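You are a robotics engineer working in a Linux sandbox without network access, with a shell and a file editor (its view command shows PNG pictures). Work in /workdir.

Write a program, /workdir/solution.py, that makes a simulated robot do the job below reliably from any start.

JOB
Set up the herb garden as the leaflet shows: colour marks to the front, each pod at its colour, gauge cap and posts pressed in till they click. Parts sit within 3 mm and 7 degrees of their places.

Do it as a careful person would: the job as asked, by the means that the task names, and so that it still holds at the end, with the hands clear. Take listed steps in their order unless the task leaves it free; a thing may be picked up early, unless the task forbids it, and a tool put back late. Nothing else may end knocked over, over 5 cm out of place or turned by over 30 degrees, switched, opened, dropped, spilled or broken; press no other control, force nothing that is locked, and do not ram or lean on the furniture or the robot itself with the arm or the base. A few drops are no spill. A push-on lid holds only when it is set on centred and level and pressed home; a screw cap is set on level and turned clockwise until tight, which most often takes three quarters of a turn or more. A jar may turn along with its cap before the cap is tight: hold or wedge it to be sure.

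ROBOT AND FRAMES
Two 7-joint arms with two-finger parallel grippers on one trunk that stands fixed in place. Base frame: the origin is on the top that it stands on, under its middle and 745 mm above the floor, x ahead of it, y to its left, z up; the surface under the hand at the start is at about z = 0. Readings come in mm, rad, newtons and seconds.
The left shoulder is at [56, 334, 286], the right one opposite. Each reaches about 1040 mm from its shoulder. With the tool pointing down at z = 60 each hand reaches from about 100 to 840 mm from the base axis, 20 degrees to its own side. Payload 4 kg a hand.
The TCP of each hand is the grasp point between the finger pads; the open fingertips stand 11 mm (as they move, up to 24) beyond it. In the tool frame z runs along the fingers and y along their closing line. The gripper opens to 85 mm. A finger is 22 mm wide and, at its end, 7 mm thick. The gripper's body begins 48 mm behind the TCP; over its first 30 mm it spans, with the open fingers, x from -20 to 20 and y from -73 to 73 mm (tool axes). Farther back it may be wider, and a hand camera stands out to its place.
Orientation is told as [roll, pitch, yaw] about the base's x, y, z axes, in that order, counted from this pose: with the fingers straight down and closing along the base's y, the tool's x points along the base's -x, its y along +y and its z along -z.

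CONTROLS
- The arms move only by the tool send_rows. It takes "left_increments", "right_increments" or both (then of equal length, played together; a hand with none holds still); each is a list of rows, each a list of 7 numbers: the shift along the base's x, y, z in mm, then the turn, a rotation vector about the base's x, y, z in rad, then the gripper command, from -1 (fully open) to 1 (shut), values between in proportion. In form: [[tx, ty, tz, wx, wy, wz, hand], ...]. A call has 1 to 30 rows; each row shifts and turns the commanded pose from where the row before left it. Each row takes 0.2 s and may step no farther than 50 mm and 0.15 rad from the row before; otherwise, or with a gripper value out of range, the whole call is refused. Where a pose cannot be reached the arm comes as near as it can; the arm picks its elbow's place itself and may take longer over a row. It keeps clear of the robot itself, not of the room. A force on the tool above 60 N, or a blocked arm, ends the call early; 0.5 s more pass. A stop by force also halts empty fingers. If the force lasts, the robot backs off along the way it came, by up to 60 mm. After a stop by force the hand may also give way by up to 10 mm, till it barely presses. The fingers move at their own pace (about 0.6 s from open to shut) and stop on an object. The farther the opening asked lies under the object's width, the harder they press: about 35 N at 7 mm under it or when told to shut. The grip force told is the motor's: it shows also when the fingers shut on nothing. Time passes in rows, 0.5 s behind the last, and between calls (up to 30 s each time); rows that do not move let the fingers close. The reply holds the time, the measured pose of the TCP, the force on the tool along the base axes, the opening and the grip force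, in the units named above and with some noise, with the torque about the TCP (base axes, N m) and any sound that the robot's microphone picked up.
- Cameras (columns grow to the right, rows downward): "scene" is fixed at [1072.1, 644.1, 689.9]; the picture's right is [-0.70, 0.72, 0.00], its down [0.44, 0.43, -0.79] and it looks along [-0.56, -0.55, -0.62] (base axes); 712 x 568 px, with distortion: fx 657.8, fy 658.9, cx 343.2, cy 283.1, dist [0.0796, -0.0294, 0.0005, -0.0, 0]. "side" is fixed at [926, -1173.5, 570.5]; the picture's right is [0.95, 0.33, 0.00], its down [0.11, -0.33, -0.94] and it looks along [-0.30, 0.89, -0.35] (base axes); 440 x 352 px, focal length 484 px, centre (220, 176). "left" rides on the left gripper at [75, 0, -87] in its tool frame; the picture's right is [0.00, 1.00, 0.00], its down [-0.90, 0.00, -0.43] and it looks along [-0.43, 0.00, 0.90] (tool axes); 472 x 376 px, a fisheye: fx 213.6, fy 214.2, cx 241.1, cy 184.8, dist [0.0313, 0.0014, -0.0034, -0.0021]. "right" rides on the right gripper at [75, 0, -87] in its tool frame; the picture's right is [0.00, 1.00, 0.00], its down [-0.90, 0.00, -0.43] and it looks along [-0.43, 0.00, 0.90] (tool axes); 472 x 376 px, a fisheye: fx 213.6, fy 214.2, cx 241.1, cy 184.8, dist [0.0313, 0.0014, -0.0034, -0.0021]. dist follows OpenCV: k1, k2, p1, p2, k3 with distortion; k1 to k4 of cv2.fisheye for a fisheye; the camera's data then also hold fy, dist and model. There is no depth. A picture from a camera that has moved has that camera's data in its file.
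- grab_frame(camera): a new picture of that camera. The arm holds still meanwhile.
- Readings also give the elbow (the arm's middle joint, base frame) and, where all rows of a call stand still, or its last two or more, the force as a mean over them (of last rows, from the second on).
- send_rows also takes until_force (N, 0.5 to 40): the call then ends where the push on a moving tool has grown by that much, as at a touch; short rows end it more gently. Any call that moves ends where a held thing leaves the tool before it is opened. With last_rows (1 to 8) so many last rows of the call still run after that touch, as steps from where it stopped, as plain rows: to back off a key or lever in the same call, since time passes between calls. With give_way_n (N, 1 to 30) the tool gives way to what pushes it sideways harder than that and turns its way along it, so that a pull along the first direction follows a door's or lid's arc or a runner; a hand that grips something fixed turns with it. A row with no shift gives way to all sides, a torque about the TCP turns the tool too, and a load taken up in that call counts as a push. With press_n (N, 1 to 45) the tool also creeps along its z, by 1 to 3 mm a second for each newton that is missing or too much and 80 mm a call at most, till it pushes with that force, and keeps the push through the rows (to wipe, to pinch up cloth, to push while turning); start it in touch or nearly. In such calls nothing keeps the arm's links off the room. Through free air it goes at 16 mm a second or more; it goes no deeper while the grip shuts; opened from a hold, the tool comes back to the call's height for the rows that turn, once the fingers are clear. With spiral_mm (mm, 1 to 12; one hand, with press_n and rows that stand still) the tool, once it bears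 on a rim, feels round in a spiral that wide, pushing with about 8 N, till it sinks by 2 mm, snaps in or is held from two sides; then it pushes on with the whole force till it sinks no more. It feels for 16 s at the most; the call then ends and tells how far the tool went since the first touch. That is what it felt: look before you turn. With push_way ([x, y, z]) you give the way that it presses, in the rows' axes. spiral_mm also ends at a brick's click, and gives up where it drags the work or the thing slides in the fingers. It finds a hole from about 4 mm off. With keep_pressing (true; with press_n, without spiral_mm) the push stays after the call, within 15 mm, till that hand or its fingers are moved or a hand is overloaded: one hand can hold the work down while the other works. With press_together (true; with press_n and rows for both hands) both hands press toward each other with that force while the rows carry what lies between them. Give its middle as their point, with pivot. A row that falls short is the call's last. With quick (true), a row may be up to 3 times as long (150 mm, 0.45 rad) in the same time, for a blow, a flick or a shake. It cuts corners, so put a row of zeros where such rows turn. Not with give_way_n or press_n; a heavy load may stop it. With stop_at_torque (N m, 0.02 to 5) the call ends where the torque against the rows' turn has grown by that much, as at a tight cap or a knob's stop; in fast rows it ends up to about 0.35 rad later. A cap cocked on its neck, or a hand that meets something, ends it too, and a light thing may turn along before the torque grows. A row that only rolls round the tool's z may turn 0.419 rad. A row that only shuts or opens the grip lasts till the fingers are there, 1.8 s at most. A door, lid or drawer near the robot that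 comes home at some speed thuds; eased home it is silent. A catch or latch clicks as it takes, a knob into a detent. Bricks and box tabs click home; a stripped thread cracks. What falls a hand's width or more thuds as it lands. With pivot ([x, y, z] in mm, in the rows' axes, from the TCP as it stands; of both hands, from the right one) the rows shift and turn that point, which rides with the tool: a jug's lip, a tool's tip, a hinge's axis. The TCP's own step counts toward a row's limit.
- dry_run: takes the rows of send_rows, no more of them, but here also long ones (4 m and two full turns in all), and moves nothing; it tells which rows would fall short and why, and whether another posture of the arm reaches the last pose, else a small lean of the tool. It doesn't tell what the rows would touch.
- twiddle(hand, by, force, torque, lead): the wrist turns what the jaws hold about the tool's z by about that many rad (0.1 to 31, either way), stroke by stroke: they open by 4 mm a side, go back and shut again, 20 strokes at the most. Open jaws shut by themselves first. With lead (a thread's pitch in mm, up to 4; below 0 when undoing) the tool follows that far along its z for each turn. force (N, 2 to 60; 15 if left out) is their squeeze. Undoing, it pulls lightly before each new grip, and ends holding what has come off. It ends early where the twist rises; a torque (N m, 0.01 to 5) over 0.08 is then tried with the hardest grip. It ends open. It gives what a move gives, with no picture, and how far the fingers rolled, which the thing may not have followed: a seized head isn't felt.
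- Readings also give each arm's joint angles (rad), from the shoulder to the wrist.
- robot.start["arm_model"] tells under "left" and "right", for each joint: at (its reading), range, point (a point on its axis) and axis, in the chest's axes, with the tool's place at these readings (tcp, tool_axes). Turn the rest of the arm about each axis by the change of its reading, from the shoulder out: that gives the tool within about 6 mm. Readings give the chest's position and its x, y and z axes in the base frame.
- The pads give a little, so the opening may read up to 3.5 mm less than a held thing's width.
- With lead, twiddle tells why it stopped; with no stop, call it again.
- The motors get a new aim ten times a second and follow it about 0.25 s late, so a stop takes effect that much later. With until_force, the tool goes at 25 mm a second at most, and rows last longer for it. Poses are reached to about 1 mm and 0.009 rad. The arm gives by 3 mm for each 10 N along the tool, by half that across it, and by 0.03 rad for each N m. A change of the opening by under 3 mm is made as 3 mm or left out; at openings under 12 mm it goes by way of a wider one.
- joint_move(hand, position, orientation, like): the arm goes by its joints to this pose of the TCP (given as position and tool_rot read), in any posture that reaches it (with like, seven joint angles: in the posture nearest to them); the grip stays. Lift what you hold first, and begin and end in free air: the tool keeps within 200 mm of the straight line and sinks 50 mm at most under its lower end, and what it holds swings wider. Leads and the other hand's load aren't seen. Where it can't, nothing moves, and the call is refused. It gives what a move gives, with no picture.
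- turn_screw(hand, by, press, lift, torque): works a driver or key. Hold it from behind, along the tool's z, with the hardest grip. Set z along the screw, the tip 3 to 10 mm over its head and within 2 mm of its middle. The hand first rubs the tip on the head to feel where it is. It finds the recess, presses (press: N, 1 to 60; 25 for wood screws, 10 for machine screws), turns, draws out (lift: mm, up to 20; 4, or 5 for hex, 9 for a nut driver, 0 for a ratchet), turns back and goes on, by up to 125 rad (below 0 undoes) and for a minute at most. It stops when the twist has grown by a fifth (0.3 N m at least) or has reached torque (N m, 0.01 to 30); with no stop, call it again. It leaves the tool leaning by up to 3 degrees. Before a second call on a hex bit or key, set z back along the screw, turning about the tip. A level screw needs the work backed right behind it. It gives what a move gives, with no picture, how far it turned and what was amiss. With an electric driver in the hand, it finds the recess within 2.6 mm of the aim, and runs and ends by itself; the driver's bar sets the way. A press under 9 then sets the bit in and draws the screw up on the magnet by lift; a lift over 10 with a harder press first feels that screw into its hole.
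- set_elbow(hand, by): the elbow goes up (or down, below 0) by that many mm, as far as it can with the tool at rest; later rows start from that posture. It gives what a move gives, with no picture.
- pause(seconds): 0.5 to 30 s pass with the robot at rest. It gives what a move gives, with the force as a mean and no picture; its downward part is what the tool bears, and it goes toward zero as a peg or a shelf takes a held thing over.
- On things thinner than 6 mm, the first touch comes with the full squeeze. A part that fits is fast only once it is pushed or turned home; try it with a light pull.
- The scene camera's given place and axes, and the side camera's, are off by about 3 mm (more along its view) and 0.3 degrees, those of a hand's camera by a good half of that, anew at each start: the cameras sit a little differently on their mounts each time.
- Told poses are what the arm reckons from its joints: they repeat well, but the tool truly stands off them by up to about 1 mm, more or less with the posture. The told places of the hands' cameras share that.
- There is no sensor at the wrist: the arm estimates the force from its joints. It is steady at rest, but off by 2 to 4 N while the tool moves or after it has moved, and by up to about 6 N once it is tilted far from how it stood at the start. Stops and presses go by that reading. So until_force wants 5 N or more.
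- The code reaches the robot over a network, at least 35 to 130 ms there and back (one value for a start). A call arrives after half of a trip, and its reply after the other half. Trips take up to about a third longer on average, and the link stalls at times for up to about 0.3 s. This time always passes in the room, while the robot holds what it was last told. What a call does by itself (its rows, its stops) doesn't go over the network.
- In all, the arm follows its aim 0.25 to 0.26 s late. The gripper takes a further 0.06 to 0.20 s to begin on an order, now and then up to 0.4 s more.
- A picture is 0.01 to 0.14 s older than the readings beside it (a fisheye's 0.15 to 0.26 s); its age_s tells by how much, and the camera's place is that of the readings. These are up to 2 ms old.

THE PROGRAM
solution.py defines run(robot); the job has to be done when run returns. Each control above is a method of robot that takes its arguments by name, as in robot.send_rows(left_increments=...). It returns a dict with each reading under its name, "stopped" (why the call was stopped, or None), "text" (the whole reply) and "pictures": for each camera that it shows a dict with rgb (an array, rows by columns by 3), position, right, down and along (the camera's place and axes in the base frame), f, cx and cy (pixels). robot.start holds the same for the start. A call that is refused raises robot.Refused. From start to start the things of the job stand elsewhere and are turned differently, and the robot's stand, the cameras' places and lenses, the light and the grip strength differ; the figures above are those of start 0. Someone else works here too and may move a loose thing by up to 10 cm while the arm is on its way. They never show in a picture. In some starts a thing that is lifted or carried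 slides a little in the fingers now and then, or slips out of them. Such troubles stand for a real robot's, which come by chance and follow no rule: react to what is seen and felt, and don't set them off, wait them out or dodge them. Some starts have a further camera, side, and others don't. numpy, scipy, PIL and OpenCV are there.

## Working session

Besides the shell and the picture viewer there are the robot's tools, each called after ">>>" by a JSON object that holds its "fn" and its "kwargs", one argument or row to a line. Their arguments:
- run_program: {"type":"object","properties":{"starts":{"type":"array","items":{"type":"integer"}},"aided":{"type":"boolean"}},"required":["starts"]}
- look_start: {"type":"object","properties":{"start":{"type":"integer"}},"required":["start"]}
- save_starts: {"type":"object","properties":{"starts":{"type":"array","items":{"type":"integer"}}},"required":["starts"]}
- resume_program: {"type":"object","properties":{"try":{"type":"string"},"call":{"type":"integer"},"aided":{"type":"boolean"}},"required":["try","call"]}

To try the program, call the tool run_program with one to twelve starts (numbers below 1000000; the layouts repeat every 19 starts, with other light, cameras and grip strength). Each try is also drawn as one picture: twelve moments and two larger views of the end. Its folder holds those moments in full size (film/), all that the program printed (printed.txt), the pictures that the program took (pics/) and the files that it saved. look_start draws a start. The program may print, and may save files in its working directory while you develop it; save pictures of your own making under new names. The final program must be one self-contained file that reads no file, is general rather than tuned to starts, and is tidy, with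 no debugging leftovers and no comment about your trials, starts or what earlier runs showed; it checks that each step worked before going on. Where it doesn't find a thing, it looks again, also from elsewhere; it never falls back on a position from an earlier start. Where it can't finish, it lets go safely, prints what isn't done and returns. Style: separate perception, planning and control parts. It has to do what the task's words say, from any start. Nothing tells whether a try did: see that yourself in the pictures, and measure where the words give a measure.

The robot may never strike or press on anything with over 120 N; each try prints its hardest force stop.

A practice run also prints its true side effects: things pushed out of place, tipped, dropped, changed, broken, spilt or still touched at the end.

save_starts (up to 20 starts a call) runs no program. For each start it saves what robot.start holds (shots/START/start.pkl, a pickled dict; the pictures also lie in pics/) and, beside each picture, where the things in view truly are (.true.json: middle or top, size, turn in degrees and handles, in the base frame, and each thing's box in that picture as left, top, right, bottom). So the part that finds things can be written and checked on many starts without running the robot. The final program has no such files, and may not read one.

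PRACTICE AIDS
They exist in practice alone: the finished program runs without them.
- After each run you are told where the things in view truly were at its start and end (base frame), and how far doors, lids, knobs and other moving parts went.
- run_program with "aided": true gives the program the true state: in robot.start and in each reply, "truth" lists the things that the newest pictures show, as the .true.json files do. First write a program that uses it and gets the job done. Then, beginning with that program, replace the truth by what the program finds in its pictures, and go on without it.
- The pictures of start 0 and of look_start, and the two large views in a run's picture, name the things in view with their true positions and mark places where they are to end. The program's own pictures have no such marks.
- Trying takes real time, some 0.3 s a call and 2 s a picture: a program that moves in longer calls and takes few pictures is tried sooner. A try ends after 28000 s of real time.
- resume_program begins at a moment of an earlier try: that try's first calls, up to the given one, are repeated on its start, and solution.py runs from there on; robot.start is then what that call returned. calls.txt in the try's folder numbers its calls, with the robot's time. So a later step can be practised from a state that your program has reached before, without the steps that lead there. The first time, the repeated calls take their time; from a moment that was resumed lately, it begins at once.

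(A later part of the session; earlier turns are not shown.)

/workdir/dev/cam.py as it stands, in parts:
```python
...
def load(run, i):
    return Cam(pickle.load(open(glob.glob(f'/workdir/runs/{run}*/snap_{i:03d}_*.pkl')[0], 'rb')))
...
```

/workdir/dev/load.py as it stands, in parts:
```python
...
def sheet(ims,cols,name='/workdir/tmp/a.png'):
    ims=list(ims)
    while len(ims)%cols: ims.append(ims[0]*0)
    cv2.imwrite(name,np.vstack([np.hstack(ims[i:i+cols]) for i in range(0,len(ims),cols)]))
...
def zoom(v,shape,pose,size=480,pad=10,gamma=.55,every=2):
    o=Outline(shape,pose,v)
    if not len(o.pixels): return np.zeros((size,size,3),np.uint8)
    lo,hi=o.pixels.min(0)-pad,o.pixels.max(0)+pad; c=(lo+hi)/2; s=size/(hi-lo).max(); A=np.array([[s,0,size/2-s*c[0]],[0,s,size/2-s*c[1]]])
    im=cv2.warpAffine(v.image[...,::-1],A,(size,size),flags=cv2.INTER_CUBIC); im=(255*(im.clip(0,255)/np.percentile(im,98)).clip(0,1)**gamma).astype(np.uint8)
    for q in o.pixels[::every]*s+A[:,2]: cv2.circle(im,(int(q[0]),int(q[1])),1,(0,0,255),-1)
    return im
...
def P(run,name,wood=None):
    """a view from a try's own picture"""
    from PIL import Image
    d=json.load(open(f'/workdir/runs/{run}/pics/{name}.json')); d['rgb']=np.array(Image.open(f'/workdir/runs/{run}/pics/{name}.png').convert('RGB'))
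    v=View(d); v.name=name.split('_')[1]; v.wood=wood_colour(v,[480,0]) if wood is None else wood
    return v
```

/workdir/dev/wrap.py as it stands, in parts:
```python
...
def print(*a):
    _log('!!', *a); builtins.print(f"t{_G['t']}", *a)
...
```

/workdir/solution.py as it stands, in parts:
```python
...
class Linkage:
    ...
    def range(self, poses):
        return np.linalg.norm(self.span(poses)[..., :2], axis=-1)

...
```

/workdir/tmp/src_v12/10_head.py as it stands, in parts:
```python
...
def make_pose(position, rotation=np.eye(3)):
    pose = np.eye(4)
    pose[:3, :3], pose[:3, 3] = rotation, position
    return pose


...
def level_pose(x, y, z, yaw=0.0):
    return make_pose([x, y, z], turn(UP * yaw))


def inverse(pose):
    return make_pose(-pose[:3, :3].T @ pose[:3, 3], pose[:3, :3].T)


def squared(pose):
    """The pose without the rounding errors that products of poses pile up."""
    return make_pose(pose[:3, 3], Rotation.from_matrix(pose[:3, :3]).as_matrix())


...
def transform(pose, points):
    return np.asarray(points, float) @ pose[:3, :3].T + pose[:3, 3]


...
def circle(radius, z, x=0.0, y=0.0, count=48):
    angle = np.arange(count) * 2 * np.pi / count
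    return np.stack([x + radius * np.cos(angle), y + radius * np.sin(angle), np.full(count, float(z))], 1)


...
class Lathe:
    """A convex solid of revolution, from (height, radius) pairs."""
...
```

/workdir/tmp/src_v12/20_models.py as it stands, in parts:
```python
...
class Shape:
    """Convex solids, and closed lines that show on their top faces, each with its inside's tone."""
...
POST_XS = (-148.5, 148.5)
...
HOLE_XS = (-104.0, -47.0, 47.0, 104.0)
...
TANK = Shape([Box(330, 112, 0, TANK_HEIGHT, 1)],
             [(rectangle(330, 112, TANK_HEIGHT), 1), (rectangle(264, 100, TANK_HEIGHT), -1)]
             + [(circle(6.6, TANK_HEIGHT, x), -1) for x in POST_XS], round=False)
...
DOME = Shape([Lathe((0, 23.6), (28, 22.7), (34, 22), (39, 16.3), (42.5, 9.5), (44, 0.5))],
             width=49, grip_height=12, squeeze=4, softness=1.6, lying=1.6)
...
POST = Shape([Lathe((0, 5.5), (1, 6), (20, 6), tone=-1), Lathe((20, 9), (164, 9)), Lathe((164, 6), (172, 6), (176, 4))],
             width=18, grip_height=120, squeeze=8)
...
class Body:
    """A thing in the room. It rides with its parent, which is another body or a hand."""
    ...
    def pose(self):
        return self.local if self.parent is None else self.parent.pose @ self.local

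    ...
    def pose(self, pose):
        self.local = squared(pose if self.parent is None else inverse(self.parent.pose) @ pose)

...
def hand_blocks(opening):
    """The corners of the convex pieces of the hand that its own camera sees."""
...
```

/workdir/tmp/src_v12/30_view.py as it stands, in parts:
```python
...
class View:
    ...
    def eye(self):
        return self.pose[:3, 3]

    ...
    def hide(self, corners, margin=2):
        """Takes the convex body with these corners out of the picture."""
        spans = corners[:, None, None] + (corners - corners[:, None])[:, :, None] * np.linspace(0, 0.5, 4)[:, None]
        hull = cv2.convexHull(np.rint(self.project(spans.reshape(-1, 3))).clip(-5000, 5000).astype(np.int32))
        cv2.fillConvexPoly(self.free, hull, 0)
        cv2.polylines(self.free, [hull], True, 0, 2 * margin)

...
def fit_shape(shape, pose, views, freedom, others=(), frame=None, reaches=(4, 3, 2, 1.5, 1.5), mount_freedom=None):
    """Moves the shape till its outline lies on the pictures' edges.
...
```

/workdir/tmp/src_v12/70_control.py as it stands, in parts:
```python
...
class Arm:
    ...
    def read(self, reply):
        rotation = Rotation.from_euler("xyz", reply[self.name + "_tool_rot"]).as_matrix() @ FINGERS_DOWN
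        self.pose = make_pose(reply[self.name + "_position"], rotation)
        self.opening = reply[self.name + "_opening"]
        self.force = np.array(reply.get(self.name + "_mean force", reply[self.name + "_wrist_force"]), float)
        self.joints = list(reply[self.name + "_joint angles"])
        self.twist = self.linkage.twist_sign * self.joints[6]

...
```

>>> {"fn": "run_program", "kwargs": {
  "starts": [1024,1025,1026,1027,1028,1029,1030,1031,1032,1033,1034,1035]
}}

```text
start 1024: the program ran to its end; ended at 594 s after 473 calls; force stops 0; side effects: none; picture: runs/027_start1024/film.png
truly, at the start (base frame, mm): herb garden tank middle [493.0, -17.0, 35.0], turned 49.0 degrees; planting deck middle [481.0, -386.0, 24.0], turned 178.0 degrees; level float middle [393.0, 329.0, 51.0], turned 96.0 degrees; pod basket middle [656.0, 279.0, 27.0], turned 96.0 degrees; basil pod middle [522.0, 341.0, 31.0], turned 96.0 degrees; pod dome middle [642.0, 428.0, 26.0], turned 96.0 degrees; pod basket middle [592.0, 273.0, 27.0], turned 96.0 degrees; chive pod middle [649.0, 354.0, 31.0], turned 96.0 degrees; pod dome middle [578.0, 422.0, 26.0], turned 96.0 degrees; pod basket middle [529.0, 267.0, 27.0], turned 96.0 degrees; dill pod middle [458.0, 335.0, 31.0], turned 96.0 degrees; pod dome middle [514.0, 416.0, 26.0], turned 96.0 degrees; pod basket middle [465.0, 260.0, 27.0], turned 96.0 degrees; chilli pod middle [585.0, 347.0, 31.0], turned 96.0 degrees; pod dome middle [451.0, 410.0, 26.0], turned 96.0 degrees; grow lamp middle [536.0, -247.0, 28.0], turned 5.0 degrees
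truly, at the end (base frame, mm): herb garden tank middle [493.0, -17.0, 35.0], turned 49.0 degrees; planting deck middle [492.0, -16.0, 74.0], turned 49.0 degrees; level float middle [492.0, -17.0, 53.0], turned 55.0 degrees; pod basket middle [462.0, -52.0, 61.0], turned 54.0 degrees; basil pod middle [424.0, -96.0, 68.0], turned 10.0 degrees; pod dome middle [424.0, -95.0, 92.0], turned -6.0 degrees; pod basket middle [424.0, -95.0, 61.0], turned 56.0 degrees; chive pod middle [461.0, -53.0, 68.0], turned -6.0 degrees; pod dome middle [462.0, -52.0, 92.0], turned -19.0 degrees; pod basket middle [523.0, 19.0, 61.0], turned 104.0 degrees; dill pod middle [524.0, 19.0, 68.0], turned 55.0 degrees; pod dome middle [523.0, 19.0, 92.0], turned 112.0 degrees; pod basket middle [560.0, 61.0, 61.0], turned 84.0 degrees; chilli pod middle [560.0, 61.0, 68.0], turned 69.0 degrees; pod dome middle [560.0, 61.0, 92.0], turned 84.0 degrees; grow lamp middle [492.0, -16.0, 225.0], turned 49.0 degrees
Setback: the cap is not where it was.
The herb garden is set up.

start 1025: the program ran to its end; ended at 592 s after 459 calls; force stops 0; side effects: none; picture: runs/027_start1025/film.png
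truly, at the start (base frame, mm): herb garden tank middle [524.0, -35.0, 35.0], turned -161.0 degrees; planting deck middle [488.0, -337.0, 24.0], turned 178.0 degrees; level float middle [397.0, 350.0, 51.0], turned 85.0 degrees; pod basket middle [647.0, 253.0, 27.0], turned 85.0 degrees; basil pod middle [526.0, 339.0, 31.0], turned 85.0 degrees; pod dome middle [659.0, 403.0, 26.0], turned 85.0 degrees; pod basket middle [583.0, 259.0, 27.0], turned 85.0 degrees; chive pod middle [653.0, 328.0, 31.0], turned 85.0 degrees; pod dome middle [596.0, 408.0, 26.0], turned 85.0 degrees; pod basket middle [519.0, 264.0, 27.0], turned 85.0 degrees; dill pod middle [462.0, 344.0, 31.0], turned 85.0 degrees; pod dome middle [532.0, 413.0, 26.0], turned 85.0 degrees; pod basket middle [451.0, 252.0, 27.0], turned 93.0 degrees; chilli pod middle [589.0, 333.0, 31.0], turned 85.0 degrees; pod dome middle [468.0, 419.0, 26.0], turned 85.0 degrees; grow lamp middle [521.0, -223.0, 28.0], turned 178.0 degrees
truly, at the end (base frame, mm): herb garden tank middle [525.0, -32.0, 35.0], turned -161.0 degrees; planting deck middle [526.0, -33.0, 74.0], turned -161.0 degrees; level float middle [525.0, -33.0, 53.0], turned 44.0 degrees; pod basket middle [623.0, 1.0, 61.0], turned 58.0 degrees; basil pod middle [623.0, 2.0, 68.0], turned 58.0 degrees; pod dome middle [623.0, 1.0, 92.0], turned 75.0 degrees; pod basket middle [569.0, -18.0, 61.0], turned 74.0 degrees; chive pod middle [569.0, -18.0, 68.0], turned 74.0 degrees; pod dome middle [569.0, -18.0, 92.0], turned 89.0 degrees; pod basket middle [481.0, -48.0, 61.0], turned 60.0 degrees; dill pod middle [480.0, -48.0, 68.0], turned 30.0 degrees; pod dome middle [481.0, -48.0, 92.0], turned 89.0 degrees; pod basket middle [427.0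, -67.0, 61.0], turned 66.0 degrees; chilli pod middle [428.0, -66.0, 68.0], turned 44.0 degrees; pod dome middle [427.0, -67.0, 92.0], turned 59.0 degrees; grow lamp middle [525.0, -32.0, 225.0], turned -161.0 degrees
The herb garden is set up.

start 1026: the program ran to its end; ended at 530 s after 446 calls; force stops 0; side effects: none; picture: runs/027_start1026/film.png
truly, at the start (base frame, mm): herb garden tank middle [532.0, -9.0, 35.0], turned -165.0 degrees; planting deck middle [510.0, -363.0, 24.0], turned -176.0 degrees; level float middle [391.0, 339.0, 51.0], turned 93.0 degrees; pod basket middle [651.0, 279.0, 27.0], turned 93.0 degrees; basil pod middle [519.0, 346.0, 31.0], turned 93.0 degrees; pod dome middle [643.0, 428.0, 26.0], turned 93.0 degrees; pod basket middle [588.0, 275.0, 27.0], turned 93.0 degrees; chive pod middle [647.0, 353.0, 31.0], turned 93.0 degrees; pod dome middle [579.0, 425.0, 26.0], turned 93.0 degrees; pod basket middle [524.0, 271.0, 27.0], turned 93.0 degrees; dill pod middle [455.0, 342.0, 31.0], turned 93.0 degrees; pod dome middle [515.0, 421.0, 26.0], turned 93.0 degrees; pod basket middle [460.0, 267.0, 27.0], turned 93.0 degrees; chilli pod middle [583.0, 350.0, 31.0], turned 93.0 degrees; pod dome middle [451.0, 417.0, 26.0], turned 93.0 degrees; grow lamp middle [529.0, -246.0, 28.0], turned -176.0 degrees
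truly, at the end (base frame, mm): herb garden tank middle [532.0, -10.0, 35.0], turned -165.0 degrees; planting deck middle [532.0, -9.0, 74.0], turned -165.0 degrees; level float middle [532.0, -9.0, 53.0], turned 63.0 degrees; pod basket middle [633.0, 17.0, 61.0], turned 63.0 degrees; basil pod middle [632.0, 18.0, 68.0], turned 63.0 degrees; pod dome middle [633.0, 18.0, 92.0], turned 63.0 degrees; pod basket middle [577.0, 3.0, 61.0], turned 78.0 degrees; chive pod middle [578.0, 4.0, 68.0], turned 63.0 degrees; pod dome middle [577.0, 3.0, 92.0], turned 78.0 degrees; pod basket middle [487.0, -22.0, 61.0], turned 78.0 degrees; dill pod middle [488.0, -22.0, 68.0], turned 48.0 degrees; pod dome middle [487.0, -22.0, 92.0], turned 78.0 degrees; pod basket middle [432.0, -37.0, 61.0], turned 48.0 degrees; chilli pod middle [432.0, -38.0, 68.0], turned 47.0 degrees; pod dome middle [432.0, -37.0, 92.0], turned 47.0 degrees; grow lamp middle [532.0, -9.0, 225.0], turned -165.0 degrees
The herb garden is set up.

start 1027: the program ran to its end; ended at 586 s after 469 calls; force stops 0; side effects: none; picture: runs/027_start1027/film.png
truly, at the start (base frame, mm): herb garden tank middle [461.0, -50.0, 35.0], turned 66.0 degrees; planting deck middle [419.0, -448.0, 24.0], turned -176.0 degrees; level float middle [334.0, 298.0, 51.0], turned 91.0 degrees; pod basket middle [592.0, 228.0, 27.0], turned 91.0 degrees; basil pod middle [463.0, 301.0, 31.0], turned 91.0 degrees; pod dome middle [589.0, 378.0, 26.0], turned 91.0 degrees; pod basket middle [528.0, 227.0, 27.0], turned 91.0 degrees; chive pod middle [591.0, 303.0, 31.0], turned 91.0 degrees; pod dome middle [525.0, 377.0, 26.0], turned 91.0 degrees; pod basket middle [464.0, 226.0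, 27.0], turned 91.0 degrees; dill pod middle [399.0, 300.0, 31.0], turned 91.0 degrees; pod dome middle [461.0, 376.0, 26.0], turned 91.0 degrees; pod basket middle [400.0, 225.0, 27.0], turned 91.0 degrees; chilli pod middle [527.0, 302.0, 31.0], turned 91.0 degrees; pod dome middle [397.0, 375.0, 26.0], turned 91.0 degrees; grow lamp middle [440.0, -331.0, 28.0], turned -176.0 degrees
truly, at the end (base frame, mm): herb garden tank middle [460.0, -51.0, 35.0], turned 66.0 degrees; planting deck middle [460.0, -51.0, 74.0], turned 66.0 degrees; level float middle [459.0, -51.0, 53.0], turned 52.0 degrees; pod basket middle [441.0, -94.0, 61.0], turned 7.0 degrees; basil pod middle [419.0, -147.0, 68.0], turned 22.0 degrees; pod dome middle [419.0, -147.0, 92.0], turned 6.0 degrees; pod basket middle [480.0, -8.0, 61.0], turned 65.0 degrees; chive pod middle [441.0, -93.0, 68.0], turned 7.0 degrees; pod dome middle [441.0, -94.0, 92.0], turned -10.0 degrees; pod basket middle [418.0, -146.0, 61.0], turned 52.0 degrees; dill pod middle [480.0, -8.0, 68.0], turned 50.0 degrees; pod dome middle [480.0, -8.0, 92.0], turned -7.0 degrees; pod basket middle [503.0, 44.0, 61.0], turned 38.0 degrees; chilli pod middle [503.0, 43.0, 68.0], turned 68.0 degrees; pod dome middle [503.0, 44.0, 92.0], turned 16.0 degrees; grow lamp middle [459.0, -51.0, 225.0], turned -114.0 degrees
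The herb garden is set up.

start 1028: the program ran to its end; ended at 553 s after 463 calls; force stops 0; side effects: none; picture: runs/027_start1028/film.png
truly, at the start (base frame, mm): herb garden tank middle [525.0, -80.0, 35.0], turned -89.0 degrees; planting deck middle [494.0, -478.0, 24.0], turned 177.0 degrees; level float middle [394.0, 253.0, 51.0], turned 89.0 degrees; pod basket middle [650.0, 175.0, 27.0], turned 89.0 degrees; basil pod middle [523.0, 251.0, 31.0], turned 89.0 degrees; pod dome middle [652.0, 325.0, 26.0], turned 89.0 degrees; pod basket middle [586.0, 176.0, 27.0], turned 89.0 degrees; chive pod middle [651.0, 250.0, 31.0], turned 89.0 degrees; pod dome middle [588.0, 326.0, 26.0], turned 89.0 degrees; pod basket middle [522.0, 177.0, 27.0], turned 89.0 degrees; dill pod middle [459.0, 252.0, 31.0], turned 89.0 degrees; pod dome middle [524.0, 326.0, 26.0], turned 89.0 degrees; pod basket middle [458.0, 177.0, 27.0], turned 89.0 degrees; chilli pod middle [587.0, 251.0, 31.0], turned 89.0 degrees; pod dome middle [460.0, 327.0, 26.0], turned 89.0 degrees; grow lamp middle [528.0, -365.0, 28.0], turned 177.0 degrees
truly, at the end (base frame, mm): herb garden tank middle [525.0, -80.0, 35.0], turned -89.0 degrees; planting deck middle [526.0, -79.0, 74.0], turned -89.0 degrees; level float middle [525.0, -79.0, 53.0], turned 60.0 degrees; pod basket middle [525.0, -32.0, 61.0], turned 31.0 degrees; basil pod middle [525.0, 26.0, 68.0], turned 45.0 degrees; pod dome middle [524.0, 25.0, 92.0], turned 31.0 degrees; pod basket middle [527.0, -126.0, 61.0], turned 60.0 degrees; chive pod middle [526.0, -31.0, 68.0], turned 31.0 degrees; pod dome middle [525.0, -33.0, 92.0], turned 14.0 degrees; pod basket middle [524.0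, 25.0, 61.0], turned 75.0 degrees; dill pod middle [527.0, -126.0, 68.0], turned 60.0 degrees; pod dome middle [527.0, -126.0, 92.0], turned 15.0 degrees; pod basket middle [527.0, -183.0, 61.0], turned 46.0 degrees; chilli pod middle [528.0, -183.0, 68.0], turned 45.0 degrees; pod dome middle [527.0, -183.0, 92.0], turned 136.0 degrees; grow lamp middle [526.0, -80.0, 225.0], turned -89.0 degrees
The herb garden is set up.

start 1029: the program ran to its end; ended at 560 s after 450 calls; force stops 0; side effects: none; picture: runs/027_start1029/film.png
truly, at the start (base frame, mm): herb garden tank middle [483.0, 21.0, 35.0], turned -78.0 degrees; planting deck middle [505.0, -376.0, 24.0], turned -179.0 degrees; level float middle [402.0, 349.0, 51.0], turned 88.0 degrees; pod basket middle [657.0, 267.0, 27.0], turned 88.0 degrees; basil pod middle [531.0, 346.0, 31.0], turned 88.0 degrees; pod dome middle [661.0, 417.0, 26.0], turned 88.0 degrees; pod basket middle [598.0, 259.0, 27.0], turned 89.0 degrees; chive pod middle [659.0, 342.0, 31.0], turned 88.0 degrees; pod dome middle [598.0, 419.0, 26.0], turned 88.0 degrees; pod basket middle [529.0, 271.0, 27.0], turned 88.0 degrees; dill pod middle [467.0, 347.0, 31.0], turned 88.0 degrees; pod dome middle [534.0, 421.0, 26.0], turned 88.0 degrees; pod basket middle [465.0, 272.0, 27.0], turned 88.0 degrees; chilli pod middle [595.0, 344.0, 31.0], turned 88.0 degrees; pod dome middle [470.0, 422.0, 26.0], turned 88.0 degrees; grow lamp middle [530.0, -261.0, 28.0], turned -179.0 degrees
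truly, at the end (base frame, mm): herb garden tank middle [482.0, 22.0, 35.0], turned -78.0 degrees; planting deck middle [482.0, 22.0, 74.0], turned -78.0 degrees; level float middle [481.0, 21.0, 53.0], turned 55.0 degrees; pod basket middle [473.0, 68.0, 61.0], turned 69.0 degrees; basil pod middle [460.0, 124.0, 68.0], turned 54.0 degrees; pod dome middle [460.0, 124.0, 92.0], turned 38.0 degrees; pod basket middle [460.0, 124.0, 61.0], turned 71.0 degrees; chive pod middle [473.0, 68.0, 68.0], turned 39.0 degrees; pod dome middle [473.0, 68.0, 92.0], turned 42.0 degrees; pod basket middle [492.0, -24.0, 61.0], turned 41.0 degrees; dill pod middle [492.0, -24.0, 68.0], turned 41.0 degrees; pod dome middle [492.0, -24.0, 92.0], turned 23.0 degrees; pod basket middle [503.0, -80.0, 61.0], turned 55.0 degrees; chilli pod middle [504.0, -81.0, 68.0], turned 40.0 degrees; pod dome middle [503.0, -80.0, 92.0], turned -35.0 degrees; grow lamp middle [481.0, 22.0, 225.0], turned -78.0 degrees
The herb garden is set up.

start 1030: the program ran to its end; ended at 593 s after 469 calls; force stops 0; side effects: none; picture: runs/027_start1030/film.png
truly, at the start (base frame, mm): herb garden tank middle [517.0, 72.0, 35.0], turned 23.0 degrees; planting deck middle [495.0, -329.0, 24.0], turned 174.0 degrees; level float middle [392.0, 349.0, 51.0], turned 94.0 degrees; pod basket middle [654.0, 293.0, 27.0], turned 94.0 degrees; basil pod middle [521.0, 358.0, 31.0], turned 94.0 degrees; pod dome middle [643.0, 442.0, 26.0], turned 94.0 degrees; pod basket middle [590.0, 288.0, 27.0], turned 94.0 degrees; chive pod middle [648.0, 367.0, 31.0], turned 94.0 degrees; pod dome middle [579.0, 438.0, 26.0], turned 94.0 degrees; pod basket middle [526.0, 283.0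, 27.0], turned 94.0 degrees; dill pod middle [457.0, 353.0, 31.0], turned 94.0 degrees; pod dome middle [515.0, 433.0, 26.0], turned 94.0 degrees; pod basket middle [462.0, 279.0, 27.0], turned 94.0 degrees; chilli pod middle [585.0, 363.0, 31.0], turned 94.0 degrees; pod dome middle [451.0, 428.0, 26.0], turned 94.0 degrees; grow lamp middle [535.0, -217.0, 28.0], turned 174.0 degrees
truly, at the end (base frame, mm): herb garden tank middle [507.0, 76.0, 35.0], turned 20.0 degrees; planting deck middle [506.0, 76.0, 74.0], turned 20.0 degrees; level float middle [506.0, 75.0, 53.0], turned 54.0 degrees; pod basket middle [408.0, 41.0, 61.0], turned 54.0 degrees; basil pod middle [407.0, 41.0, 68.0], turned 67.0 degrees; pod dome middle [408.0, 41.0, 92.0], turned 68.0 degrees; pod basket middle [462.0, 60.0, 61.0], turned 83.0 degrees; chive pod middle [463.0, 59.0, 68.0], turned 68.0 degrees; pod dome middle [462.0, 60.0, 92.0], turned 84.0 degrees; pod basket middle [551.0, 93.0, 61.0], turned 84.0 degrees; dill pod middle [551.0, 93.0, 68.0], turned 39.0 degrees; pod dome middle [551.0, 92.0, 92.0], turned 84.0 degrees; pod basket middle [604.0, 111.0, 61.0], turned 69.0 degrees; chilli pod middle [605.0, 111.0, 68.0], turned 73.0 degrees; pod dome middle [604.0, 111.0, 92.0], turned 48.0 degrees; grow lamp middle [507.0, 76.0, 225.0], turned -160.0 degrees
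The herb garden is set up.

start 1031: the program ran to its end; ended at 596 s after 467 calls; force stops 0; side effects: none; picture: runs/027_start1031/film.png
truly, at the start (base frame, mm): herb garden tank middle [551.0, -6.0, 35.0], turned 110.0 degrees; planting deck middle [468.0, -392.0, 24.0], turned -180.0 degrees; level float middle [389.0, 347.0, 51.0], turned 92.0 degrees; pod basket middle [649.0, 283.0, 27.0], turned 92.0 degrees; basil pod middle [517.0, 353.0, 31.0], turned 92.0 degrees; pod dome middle [642.0, 433.0, 26.0], turned 92.0 degrees; pod basket middle [585.0, 280.0, 27.0], turned 92.0 degrees; chive pod middle [645.0, 358.0, 31.0], turned 92.0 degrees; pod dome middle [578.0, 430.0, 26.0], turned 92.0 degrees; pod basket middle [521.0, 278.0, 27.0], turned 92.0 degrees; dill pod middle [454.0, 350.0, 31.0], turned 92.0 degrees; pod dome middle [514.0, 428.0, 26.0], turned 92.0 degrees; pod basket middle [457.0, 275.0, 27.0], turned 92.0 degrees; chilli pod middle [581.0, 355.0, 31.0], turned 92.0 degrees; pod dome middle [450.0, 425.0, 26.0], turned 92.0 degrees; grow lamp middle [495.0, -277.0, 28.0], turned -180.0 degrees
truly, at the end (base frame, mm): herb garden tank middle [551.0, -8.0, 35.0], turned 110.0 degrees; planting deck middle [551.0, -8.0, 74.0], turned 110.0 degrees; level float middle [550.0, -8.0, 53.0], turned 52.0 degrees; pod basket middle [585.0, -106.0, 61.0], turned 53.0 degrees; basil pod middle [585.0, -106.0, 68.0], turned 53.0 degrees; pod dome middle [566.0, -52.0, 92.0], turned 52.0 degrees; pod basket middle [566.0, -52.0, 61.0], turned 52.0 degrees; chive pod middle [567.0, -51.0, 68.0], turned 51.0 degrees; pod dome middle [585.0, -106.0, 92.0], turned 30.0 degrees; pod basket middle [534.0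, 37.0, 61.0], turned 53.0 degrees; dill pod middle [534.0, 38.0, 68.0], turned 37.0 degrees; pod dome middle [534.0, 37.0, 92.0], turned 36.0 degrees; pod basket middle [515.0, 90.0, 61.0], turned 68.0 degrees; chilli pod middle [515.0, 91.0, 68.0], turned 68.0 degrees; pod dome middle [515.0, 90.0, 92.0], turned 68.0 degrees; grow lamp middle [551.0, -8.0, 225.0], turned -70.0 degrees
The herb garden is set up.

start 1032: the program ran to its end; ended at 616 s after 459 calls; force stops 0; side effects: none; picture: runs/027_start1032/film.png
truly, at the start (base frame, mm): herb garden tank middle [499.0, 14.0, 35.0], turned 129.0 degrees; planting deck middle [489.0, -395.0, 24.0], turned -176.0 degrees; level float middle [388.0, 345.0, 51.0], turned 90.0 degrees; pod basket middle [645.0, 270.0, 27.0], turned 90.0 degrees; basil pod middle [517.0, 345.0, 31.0], turned 90.0 degrees; pod dome middle [645.0, 420.0, 26.0], turned 90.0 degrees; pod basket middle [581.0, 270.0, 27.0], turned 90.0 degrees; chive pod middle [645.0, 345.0, 31.0], turned 90.0 degrees; pod dome middle [581.0, 420.0, 26.0], turned 90.0 degrees; pod basket middle [517.0, 270.0, 27.0], turned 90.0 degrees; dill pod middle [453.0, 345.0, 31.0], turned 90.0 degrees; pod dome middle [517.0, 420.0, 26.0], turned 90.0 degrees; pod basket middle [453.0, 270.0, 27.0], turned 90.0 degrees; chilli pod middle [581.0, 345.0, 31.0], turned 90.0 degrees; pod dome middle [446.0, 411.0, 26.0], turned -22.0 degrees; grow lamp middle [522.0, -253.0, 28.0], turned 15.0 degrees
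truly, at the end (base frame, mm): herb garden tank middle [496.0, 14.0, 35.0], turned 129.0 degrees; planting deck middle [496.0, 15.0, 74.0], turned 129.0 degrees; level float middle [495.0, 15.0, 53.0], turned 54.0 degrees; pod basket middle [562.0, -65.0, 61.0], turned 56.0 degrees; basil pod middle [562.0, -65.0, 68.0], turned 55.0 degrees; pod dome middle [467.0, 51.0, 92.0], turned 53.0 degrees; pod basket middle [526.0, -21.0, 61.0], turned 64.0 degrees; chive pod middle [525.0, -20.0, 68.0], turned 53.0 degrees; pod dome middle [526.0, -21.0, 92.0], turned 46.0 degrees; pod basket middle [467.0, 51.0, 61.0], turned 70.0 degrees; dill pod middle [468.0, 52.0, 68.0], turned 54.0 degrees; pod dome middle [562.0, -65.0, 92.0], turned 39.0 degrees; pod basket middle [430.0, 97.0, 61.0], turned 69.0 degrees; chilli pod middle [429.0, 98.0, 68.0], turned 55.0 degrees; pod dome middle [430.0, 97.0, 92.0], turned -118.0 degrees; grow lamp middle [496.0, 14.0, 225.0], turned 129.0 degrees
The herb garden is set up.

start 1033: the program ran to its end; ended at 596 s after 455 calls; force stops 0; side effects: none; picture: runs/027_start1033/film.png
truly, at the start (base frame, mm): herb garden tank middle [526.0, 151.0, 35.0], turned 13.0 degrees; planting deck middle [491.0, -243.0, 24.0], turned -179.0 degrees; level float middle [385.0, 448.0, 51.0], turned 89.0 degrees; pod basket middle [640.0, 369.0, 27.0], turned 89.0 degrees; basil pod middle [514.0, 446.0, 31.0], turned 89.0 degrees; pod dome middle [643.0, 519.0, 26.0], turned 89.0 degrees; pod basket middle [580.0, 348.0, 27.0], turned -98.0 degrees; chive pod middle [642.0, 444.0, 31.0], turned 89.0 degrees; pod dome middle [579.0, 520.0, 26.0], turned 89.0 degrees; pod basket middle [512.0, 371.0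, 27.0], turned 89.0 degrees; dill pod middle [450.0, 447.0, 31.0], turned 89.0 degrees; pod dome middle [515.0, 521.0, 26.0], turned 89.0 degrees; pod basket middle [448.0, 372.0, 27.0], turned 89.0 degrees; chilli pod middle [578.0, 445.0, 31.0], turned 89.0 degrees; pod dome middle [451.0, 522.0, 26.0], turned 89.0 degrees; grow lamp middle [516.0, -128.0, 28.0], turned -179.0 degrees
truly, at the end (base frame, mm): herb garden tank middle [524.0, 149.0, 35.0], turned 13.0 degrees; planting deck middle [524.0, 149.0, 74.0], turned 13.0 degrees; level float middle [524.0, 150.0, 53.0], turned 42.0 degrees; pod basket middle [479.0, 138.0, 61.0], turned 58.0 degrees; basil pod middle [423.0, 126.0, 68.0], turned 57.0 degrees; pod dome middle [424.0, 126.0, 92.0], turned 73.0 degrees; pod basket middle [424.0, 126.0, 61.0], turned -130.0 degrees; chive pod middle [478.0, 139.0, 68.0], turned 72.0 degrees; pod dome middle [479.0, 138.0, 92.0], turned 88.0 degrees; pod basket middle [571.0, 160.0, 61.0], turned 73.0 degrees; dill pod middle [572.0, 159.0, 68.0], turned 43.0 degrees; pod dome middle [571.0, 160.0, 92.0], turned 92.0 degrees; pod basket middle [625.0, 173.0, 61.0], turned 57.0 degrees; chilli pod middle [626.0, 173.0, 68.0], turned 57.0 degrees; pod dome middle [625.0, 173.0, 92.0], turned 57.0 degrees; grow lamp middle [523.0, 150.0, 225.0], turned -167.0 degrees
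The herb garden is set up.

start 1034: the program ran to its end; ended at 601 s after 474 calls; force stops 0; side effects: none; picture: runs/027_start1034/film.png
truly, at the start (base frame, mm): herb garden tank middle [560.0, 64.0, 35.0], turned -83.0 degrees; planting deck middle [502.0, -315.0, 24.0], turned 178.0 degrees; level float middle [388.0, 389.0, 51.0], turned 89.0 degrees; pod basket middle [644.0, 311.0, 27.0], turned 89.0 degrees; basil pod middle [517.0, 388.0, 31.0], turned 89.0 degrees; pod dome middle [646.0, 461.0, 26.0], turned 89.0 degrees; pod basket middle [580.0, 312.0, 27.0], turned 89.0 degrees; chive pod middle [645.0, 386.0, 31.0], turned 89.0 degrees; pod dome middle [582.0, 462.0, 26.0], turned 89.0 degrees; pod basket middle [516.0, 313.0, 27.0], turned 89.0 degrees; dill pod middle [453.0, 389.0, 31.0], turned 89.0 degrees; pod dome middle [518.0, 463.0, 26.0], turned 89.0 degrees; pod basket middle [439.0, 312.0, 27.0], turned -109.0 degrees; chilli pod middle [581.0, 387.0, 31.0], turned 89.0 degrees; pod dome middle [454.0, 464.0, 26.0], turned 89.0 degrees; grow lamp middle [535.0, -202.0, 28.0], turned 178.0 degrees
truly, at the end (base frame, mm): herb garden tank middle [558.0, 63.0, 35.0], turned -82.0 degrees; planting deck middle [559.0, 63.0, 74.0], turned -82.0 degrees; level float middle [559.0, 64.0, 53.0], turned 52.0 degrees; pod basket middle [545.0, 167.0, 61.0], turned 71.0 degrees; basil pod middle [546.0, 168.0, 68.0], turned 56.0 degrees; pod dome middle [545.0, 167.0, 92.0], turned 55.0 degrees; pod basket middle [566.0, 16.0, 61.0], turned 66.0 degrees; chive pod middle [552.0, 111.0, 68.0], turned 38.0 degrees; pod dome middle [552.0, 110.0, 92.0], turned 20.0 degrees; pod basket middle [552.0,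 110.0, 61.0], turned 38.0 degrees; dill pod middle [565.0, 17.0, 68.0], turned 37.0 degrees; pod dome middle [566.0, 16.0, 92.0], turned 21.0 degrees; pod basket middle [573.0, -40.0, 61.0], turned -160.0 degrees; chilli pod middle [574.0, -40.0, 68.0], turned 53.0 degrees; pod dome middle [573.0, -40.0, 92.0], turned 41.0 degrees; grow lamp middle [558.0, 64.0, 225.0], turned -82.0 degrees
The herb garden is set up.

start 1035: the program ran to its end; ended at 584 s after 444 calls; force stops 0; side effects: none; picture: runs/027_start1035/film.png
truly, at the start (base frame, mm): herb garden tank middle [553.0, 65.0, 35.0], turned 23.0 degrees; planting deck middle [510.0, -264.0, 24.0], turned -179.0 degrees; level float middle [393.0, 441.0, 51.0], turned 87.0 degrees; pod basket middle [646.0, 353.0, 27.0], turned 87.0 degrees; basil pod middle [522.0, 434.0, 31.0], turned 87.0 degrees; pod dome middle [654.0, 503.0, 26.0], turned 87.0 degrees; pod basket middle [582.0, 356.0, 27.0], turned 87.0 degrees; chive pod middle [650.0, 428.0, 31.0], turned 87.0 degrees; pod dome middle [590.0, 506.0, 26.0], turned 87.0 degrees; pod basket middle [518.0, 359.0, 27.0], turned 87.0 degrees; dill pod middle [458.0, 438.0, 31.0], turned 87.0 degrees; pod dome middle [526.0, 509.0, 26.0], turned 87.0 degrees; pod basket middle [454.0, 363.0, 27.0], turned 87.0 degrees; chilli pod middle [586.0, 431.0, 31.0], turned 87.0 degrees; pod dome middle [448.0, 509.0, 26.0], turned 1.0 degrees; grow lamp middle [537.0, -148.0, 28.0], turned -179.0 degrees
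truly, at the end (base frame, mm): herb garden tank middle [553.0, 68.0, 35.0], turned 23.0 degrees; planting deck middle [554.0, 68.0, 74.0], turned 23.0 degrees; level float middle [553.0, 68.0, 53.0], turned 35.0 degrees; pod basket middle [458.0, 29.0, 61.0], turned 51.0 degrees; basil pod middle [458.0, 29.0, 68.0], turned 65.0 degrees; pod dome middle [458.0, 29.0, 92.0], turned 80.0 degrees; pod basket middle [510.0, 50.0, 61.0], turned 79.0 degrees; chive pod middle [510.0, 50.0, 68.0], turned 79.0 degrees; pod dome middle [510.0, 50.0, 92.0], turned 96.0 degrees; pod basket middle [597.0, 87.0, 61.0], turned 82.0 degrees; dill pod middle [597.0, 87.0, 68.0], turned 51.0 degrees; pod dome middle [597.0, 87.0, 92.0], turned 60.0 degrees; pod basket middle [649.0, 108.0, 61.0], turned 64.0 degrees; chilli pod middle [649.0, 108.0, 68.0], turned 49.0 degrees; pod dome middle [649.0, 108.0, 92.0], turned -95.0 degrees; grow lamp middle [553.0, 68.0, 225.0], turned -157.0 degrees
The herb garden is set up.
```

```bash
cd /workdir; cmp solution.py tmp/solution_v12.py && cmp solution.py runs/027_start1024/solution.py && echo "solution.py is the file that was run"; grep -nE "open\(|pickle|truth|json|import os|/workdir|TODO" solution.py
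python3 - <<'EOF'
import numpy as np
# end positions as told for run 027: tank x,y,yaw | deck | float | lamp | baskets | pods (basil, chive, dill, chilli) | domes
R={1024:((493,-17,49),(492,-16),(492,-17),(492,-16),[(462,-52),(424,-95),(523,19),(560,61)],[(424,-96),(461,-53),(524,19),(560,61)],[(424,-95),(462,-52),(523,19),(560,61)]),
1025:((525,-32,-161),(526,-33),(525,-33),(525,-32),[(623,1),(569,-18),(481,-48),(427,-67)],[(623,2),(569,-18),(480,-48),(428,-66)],[(623,1),(569,-18),(481,-48),(427,-67)]),
1026:((532,-10,-165),(532,-9),(532,-9),(532,-9),[(633,17),(577,3),(487,-22),(432,-37)],[(632,18),(578,4),(488,-22),(432,-38)],[(633,18),(577,3),(487,-22),(432,-37)]),
1027:((460,-51,66),(460,-51),(459,-51),(459,-51),[(441,-94),(480,-8),(418,-146),(503,44)],[(419,-147),(441,-93),(480,-8),(503,43)],[(419,-147),(441,-94),(480,-8),(503,44)]),
1028:((525,-80,-89),(526,-79),(525,-79),(526,-80),[(525,-32),(527,-126),(524,25),(527,-183)],[(525,26),(526,-31),(527,-126),(528,-183)],[(524,25),(525,-33),(527,-126),(527,-183)]),
1029:((482,22,-78),(482,22),(481,21),(481,22),[(473,68),(460,124),(492,-24),(503,-80)],[(460,124),(473,68),(492,-24),(504,-81)],[(460,124),(473,68),(492,-24),(503,-80)]),
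1030:((507,76,20),(506,76),(506,75),(507,76),[(408,41),(462,60),(551,93),(604,111)],[(407,41),(463,59),(551,93),(605,111)],[(408,41),(462,60),(551,92),(604,111)]),
1031:((551,-8,110),(551,-8),(550,-8),(551,-8),[(585,-106),(566,-52),(534,37),(515,90)],[(585,-106),(567,-51),(534,38),(515,91)],[(566,-52),(585,-106),(534,37),(515,90)]),
1032:((496,14,129),(496,15),(495,15),(496,14),[(562,-65),(526,-21),(467,51),(430,97)],[(562,-65),(525,-20),(468,52),(429,98)],[(467,51),(526,-21),(562,-65),(430,97)]),
1033:((524,149,13),(524,149),(524,150),(523,150),[(479,138),(424,126),(571,160),(625,173)],[(423,126),(478,139),(572,159),(626,173)],[(424,126),(479,138),(571,160),(625,173)]),
1034:((558,63,-82),(559,63),(559,64),(558,64),[(545,167),(566,16),(552,110),(573,-40)],[(546,168),(552,111),(565,17),(574,-40)],[(545,167),(552,110),(566,16),(573,-40)]),
1035:((553,68,23),(554,68),(553,68),(553,68),[(458,29),(510,50),(597,87),(649,108)],[(458,29),(510,50),(597,87),(649,108)],[(458,29),(510,50),(597,87),(649,108)])}
X=np.array([-104,-47,47,104.])
for s,(t,d,f,l,b,p,m) in R.items():
    c=np.array(t[:2],float); a=np.radians(t[2]); H=c+X[:,None]*[np.cos(a),np.sin(a)]
    near=lambda P:np.linalg.norm(np.array(P)[:,None]-H,axis=2).min(0).max()
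    print(s,'deck/float/lamp',[round(float(np.linalg.norm(q-c)),1) for q in(d,f,l)],'baskets %.1f pods (in order) %.1f domes %.1f'%(near(b),np.linalg.norm(p-H,axis=1).max(),near(m)))
import cv2,glob
ims=[]
for s in R:
    im=cv2.imread(sorted(glob.glob(f'runs/027_start{s}/film/*.png'))[-1])[20:330,110:530]; im=cv2.resize(im,(480,354),interpolation=cv2.INTER_CUBIC); cv2.putText(im,str(s),(5,22),0,.7,(0,0,255),2); ims.append(im)
cv2.imwrite('tmp/b.png',np.vstack([np.hstack(ims[i:i+4]) for i in range(0,12,4)]))
EOF
ls runs/027_start1024/pics | grep png | sed 's/.png//; s/_right/r/; s/_left/l/; s/_scene/S/; s/_side/D/' | head -60 | tr '\n' ' '; echo; cat runs/027_start*/printed.txt | sort | uniq -c
```

```text
solution.py is the file that was run
1024 deck/float/lamp [1.4, 1.0, 1.4] baskets 1.3 pods (in order) 1.3 domes 1.3
1025 deck/float/lamp [1.4, 1.0, 0.0] baskets 1.4 pods (in order) 1.4 domes 1.4
1026 deck/float/lamp [1.0, 1.0, 1.0] baskets 0.9 pods (in order) 1.9 domes 1.2
1027 deck/float/lamp [0.0, 1.0, 1.0] baskets 0.9 pods (in order) 1.6 domes 1.6
1028 deck/float/lamp [1.4, 1.0, 1.0] baskets 1.5 pods (in order) 2.7 domes 1.5
1029 deck/float/lamp [0.0, 1.4, 1.0] baskets 0.8 pods (in order) 1.3 domes 0.8
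1030 deck/float/lamp [1.0, 1.4, 0.0] baskets 1.4 pods (in order) 2.3 domes 1.4
1031 deck/float/lamp [0.0, 1.0, 0.0] baskets 1.6 pods (in order) 2.1 domes 1.6
1032 deck/float/lamp [1.0, 1.4, 0.0] baskets 2.2 pods (in order) 3.5 domes 2.2
1033 deck/float/lamp [0.0, 1.0, 1.4] baskets 1.4 pods (in order) 2.3 domes 1.4
1034 deck/float/lamp [1.0, 1.4, 1.0] baskets 1.8 pods (in order) 3.2 domes 1.8
1035 deck/float/lamp [1.0, 0.0, 0.0] baskets 1.8 pods (in order) 1.8 domes 1.8
000l 000r 000S 000D 004r 007r 011r 012S 013D 017r 020r 022S 026l 030l 033l 037l 040l 043l 047l 048S 052r 055r 065r 066S 071r 072S 077r 078S 081l 084l 093l 094S 101l 102S 105r 108r 113r 114S 117r 120r 124r 127r 128S 131r 134r 141r 142S 151r 164l 167l 175l 176S 183l 184S 187l 190l 197l 198S 203l 204S 
      1 Setback: the cap is not where it was.
     12 The herb garden is set up.
```

View /workdir/tmp/b.png

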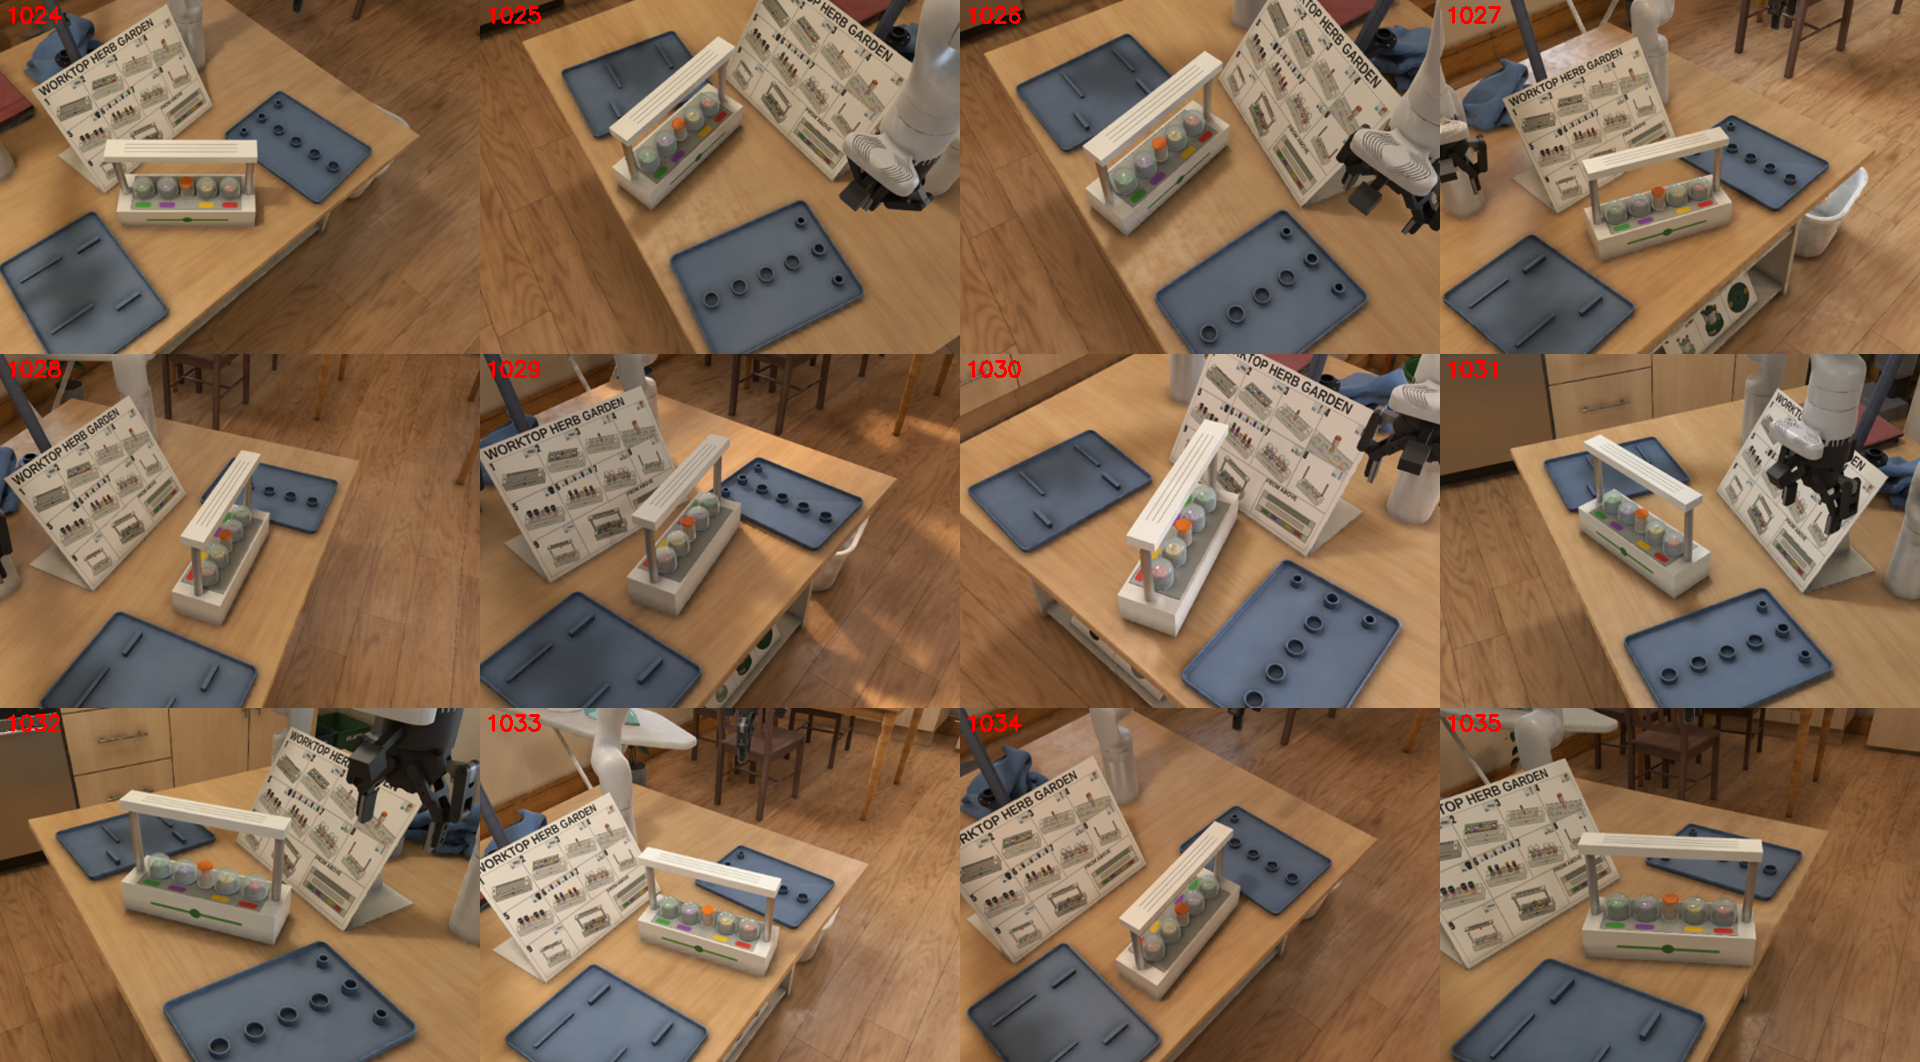

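```bash
cd /workdir; cat > tmp/t47.py <<'EOF'
exec(open('dev/load.py').read())
import os
intool=squared(make_pose([75,0,-87],np.array([[0,1,0],[-.9,0,-.43],[-.43,0,.9]]).T))
ENDS={1024:(493,-17,49),1025:(525,-32,-161),1026:(532,-10,-165),1027:(460,-51,66),1028:(525,-80,-89),1029:(482,22,-78),1030:(507,76,20),1031:(551,-8,110),1032:(496,14,129),1033:(524,149,13),1034:(558,63,-82),1035:(553,68,23)}
TOP=Shape([Lathe((53,14.3),(54,14.3),tone=None)],[(circle(14.3,54),0)])
def measure(run,end,draw=None):
    names=[f[:-4] for f in sorted(os.listdir(f'runs/{run}/pics')) if f.endswith('png') and ('left' in f or 'right' in f)]
    rows=[]
    for n in names[-22:]:
        j=json.load(open(f'runs/{run}/pics/{n}.json')); eye=np.array(j['position'])
        tank=level_pose(end[0],end[1],0,np.radians(end[2])); loc=transform(inverse(tank),eye)
        if abs(loc[0])>230 or abs(loc[1])>110 or eye[2]>400: continue
        v=P(run,n); tool=v.told@inverse(intool)
        if tool[2,3]<200 or abs(tool[2,3]-240)>12: continue
        for b in hand_blocks(85): v.hide(transform(tool,b),2)
        others=[Body('d',DOME,tank@level_pose(x,0,70)) for x in HOLE_XS]+[Body('p',POST,tank@level_pose(x,0,51.5)) for x in POST_XS]
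        f=fit_shape(TANK,tank,[v],(3,3,2,.003,.003,.02),others,reaches=(5,3,2,1.5,1.5))
        if f.support<.6: continue
        for x in HOLE_XS:
            if abs(x-loc[0])>150: continue
            p=f.pose@level_pose(x,0,41)
            g=fit_shape(TOP,p,[v],(3,3,.01,1e-6,1e-6,1e-6),reaches=(3,2,1.5,1.5))
            d=(inverse(f.pose)@g.pose)[:2,3]-[x,0]
            if g.support>.6 and g.count>15:
                rows.append((x,n,d,g.support))
                if draw is not None: draw.append(zoom(v,TOP,g.pose,220,14,.8,1))
    return rows
if __name__=='__main__':
    draw=[]
    for s,e in ENDS.items():
        rows=measure(f'027_start{s}',e,draw if s in(1032,1034) else None)
        print(s,'  '.join(f"{x:.0f}:"+'/'.join(f"{np.linalg.norm(d):.1f}" for xx,n,d,_ in rows if xx==x) for x in HOLE_XS))
        if s in(1032,1034):
            for r in rows: print('      ',r[0],r[1],r[2],round(r[3],2))
    sheet(draw,6)
EOF
python3 tmp/t47.py
```

```text
1024 -104:  -47:  47:  104:
1025 -104:  -47:  47:  104:
1026 -104:  -47:  47:  104:
1027 -104:  -47:  47:  104:
1028 -104:  -47:  47:  104:
1029 -104:  -47:  47:  104:
1030 -104:  -47:  47:  104:
1031 -104:1.5  -47:1.1  47:1.9  104:1.8
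1032 -104:  -47:  47:  104:
1033 -104:0.4  -47:0.5  47:1.9/2.0  104:0.9/1.1
1034 -104:  -47:  47:  104:
1035 -104:  -47:  47:0.8  104:0.4Traceback (most recent call last):
  File "/workdir/tmp/t47.py", line 35, in <module>
    sheet(draw,6)
    ~~~~~^^^^^^^^
  File "<string>", line 17, in sheet
    return _nx.concatenate(arrs, 0, dtype=dtype, casting=casting)
           ~~~~~~~~~~~~~~~^^^^^^^^^^^^^^^^^^^^^^^^^^^^^^^^^^^^^^^
ValueError: need at least one array to concatenate
```

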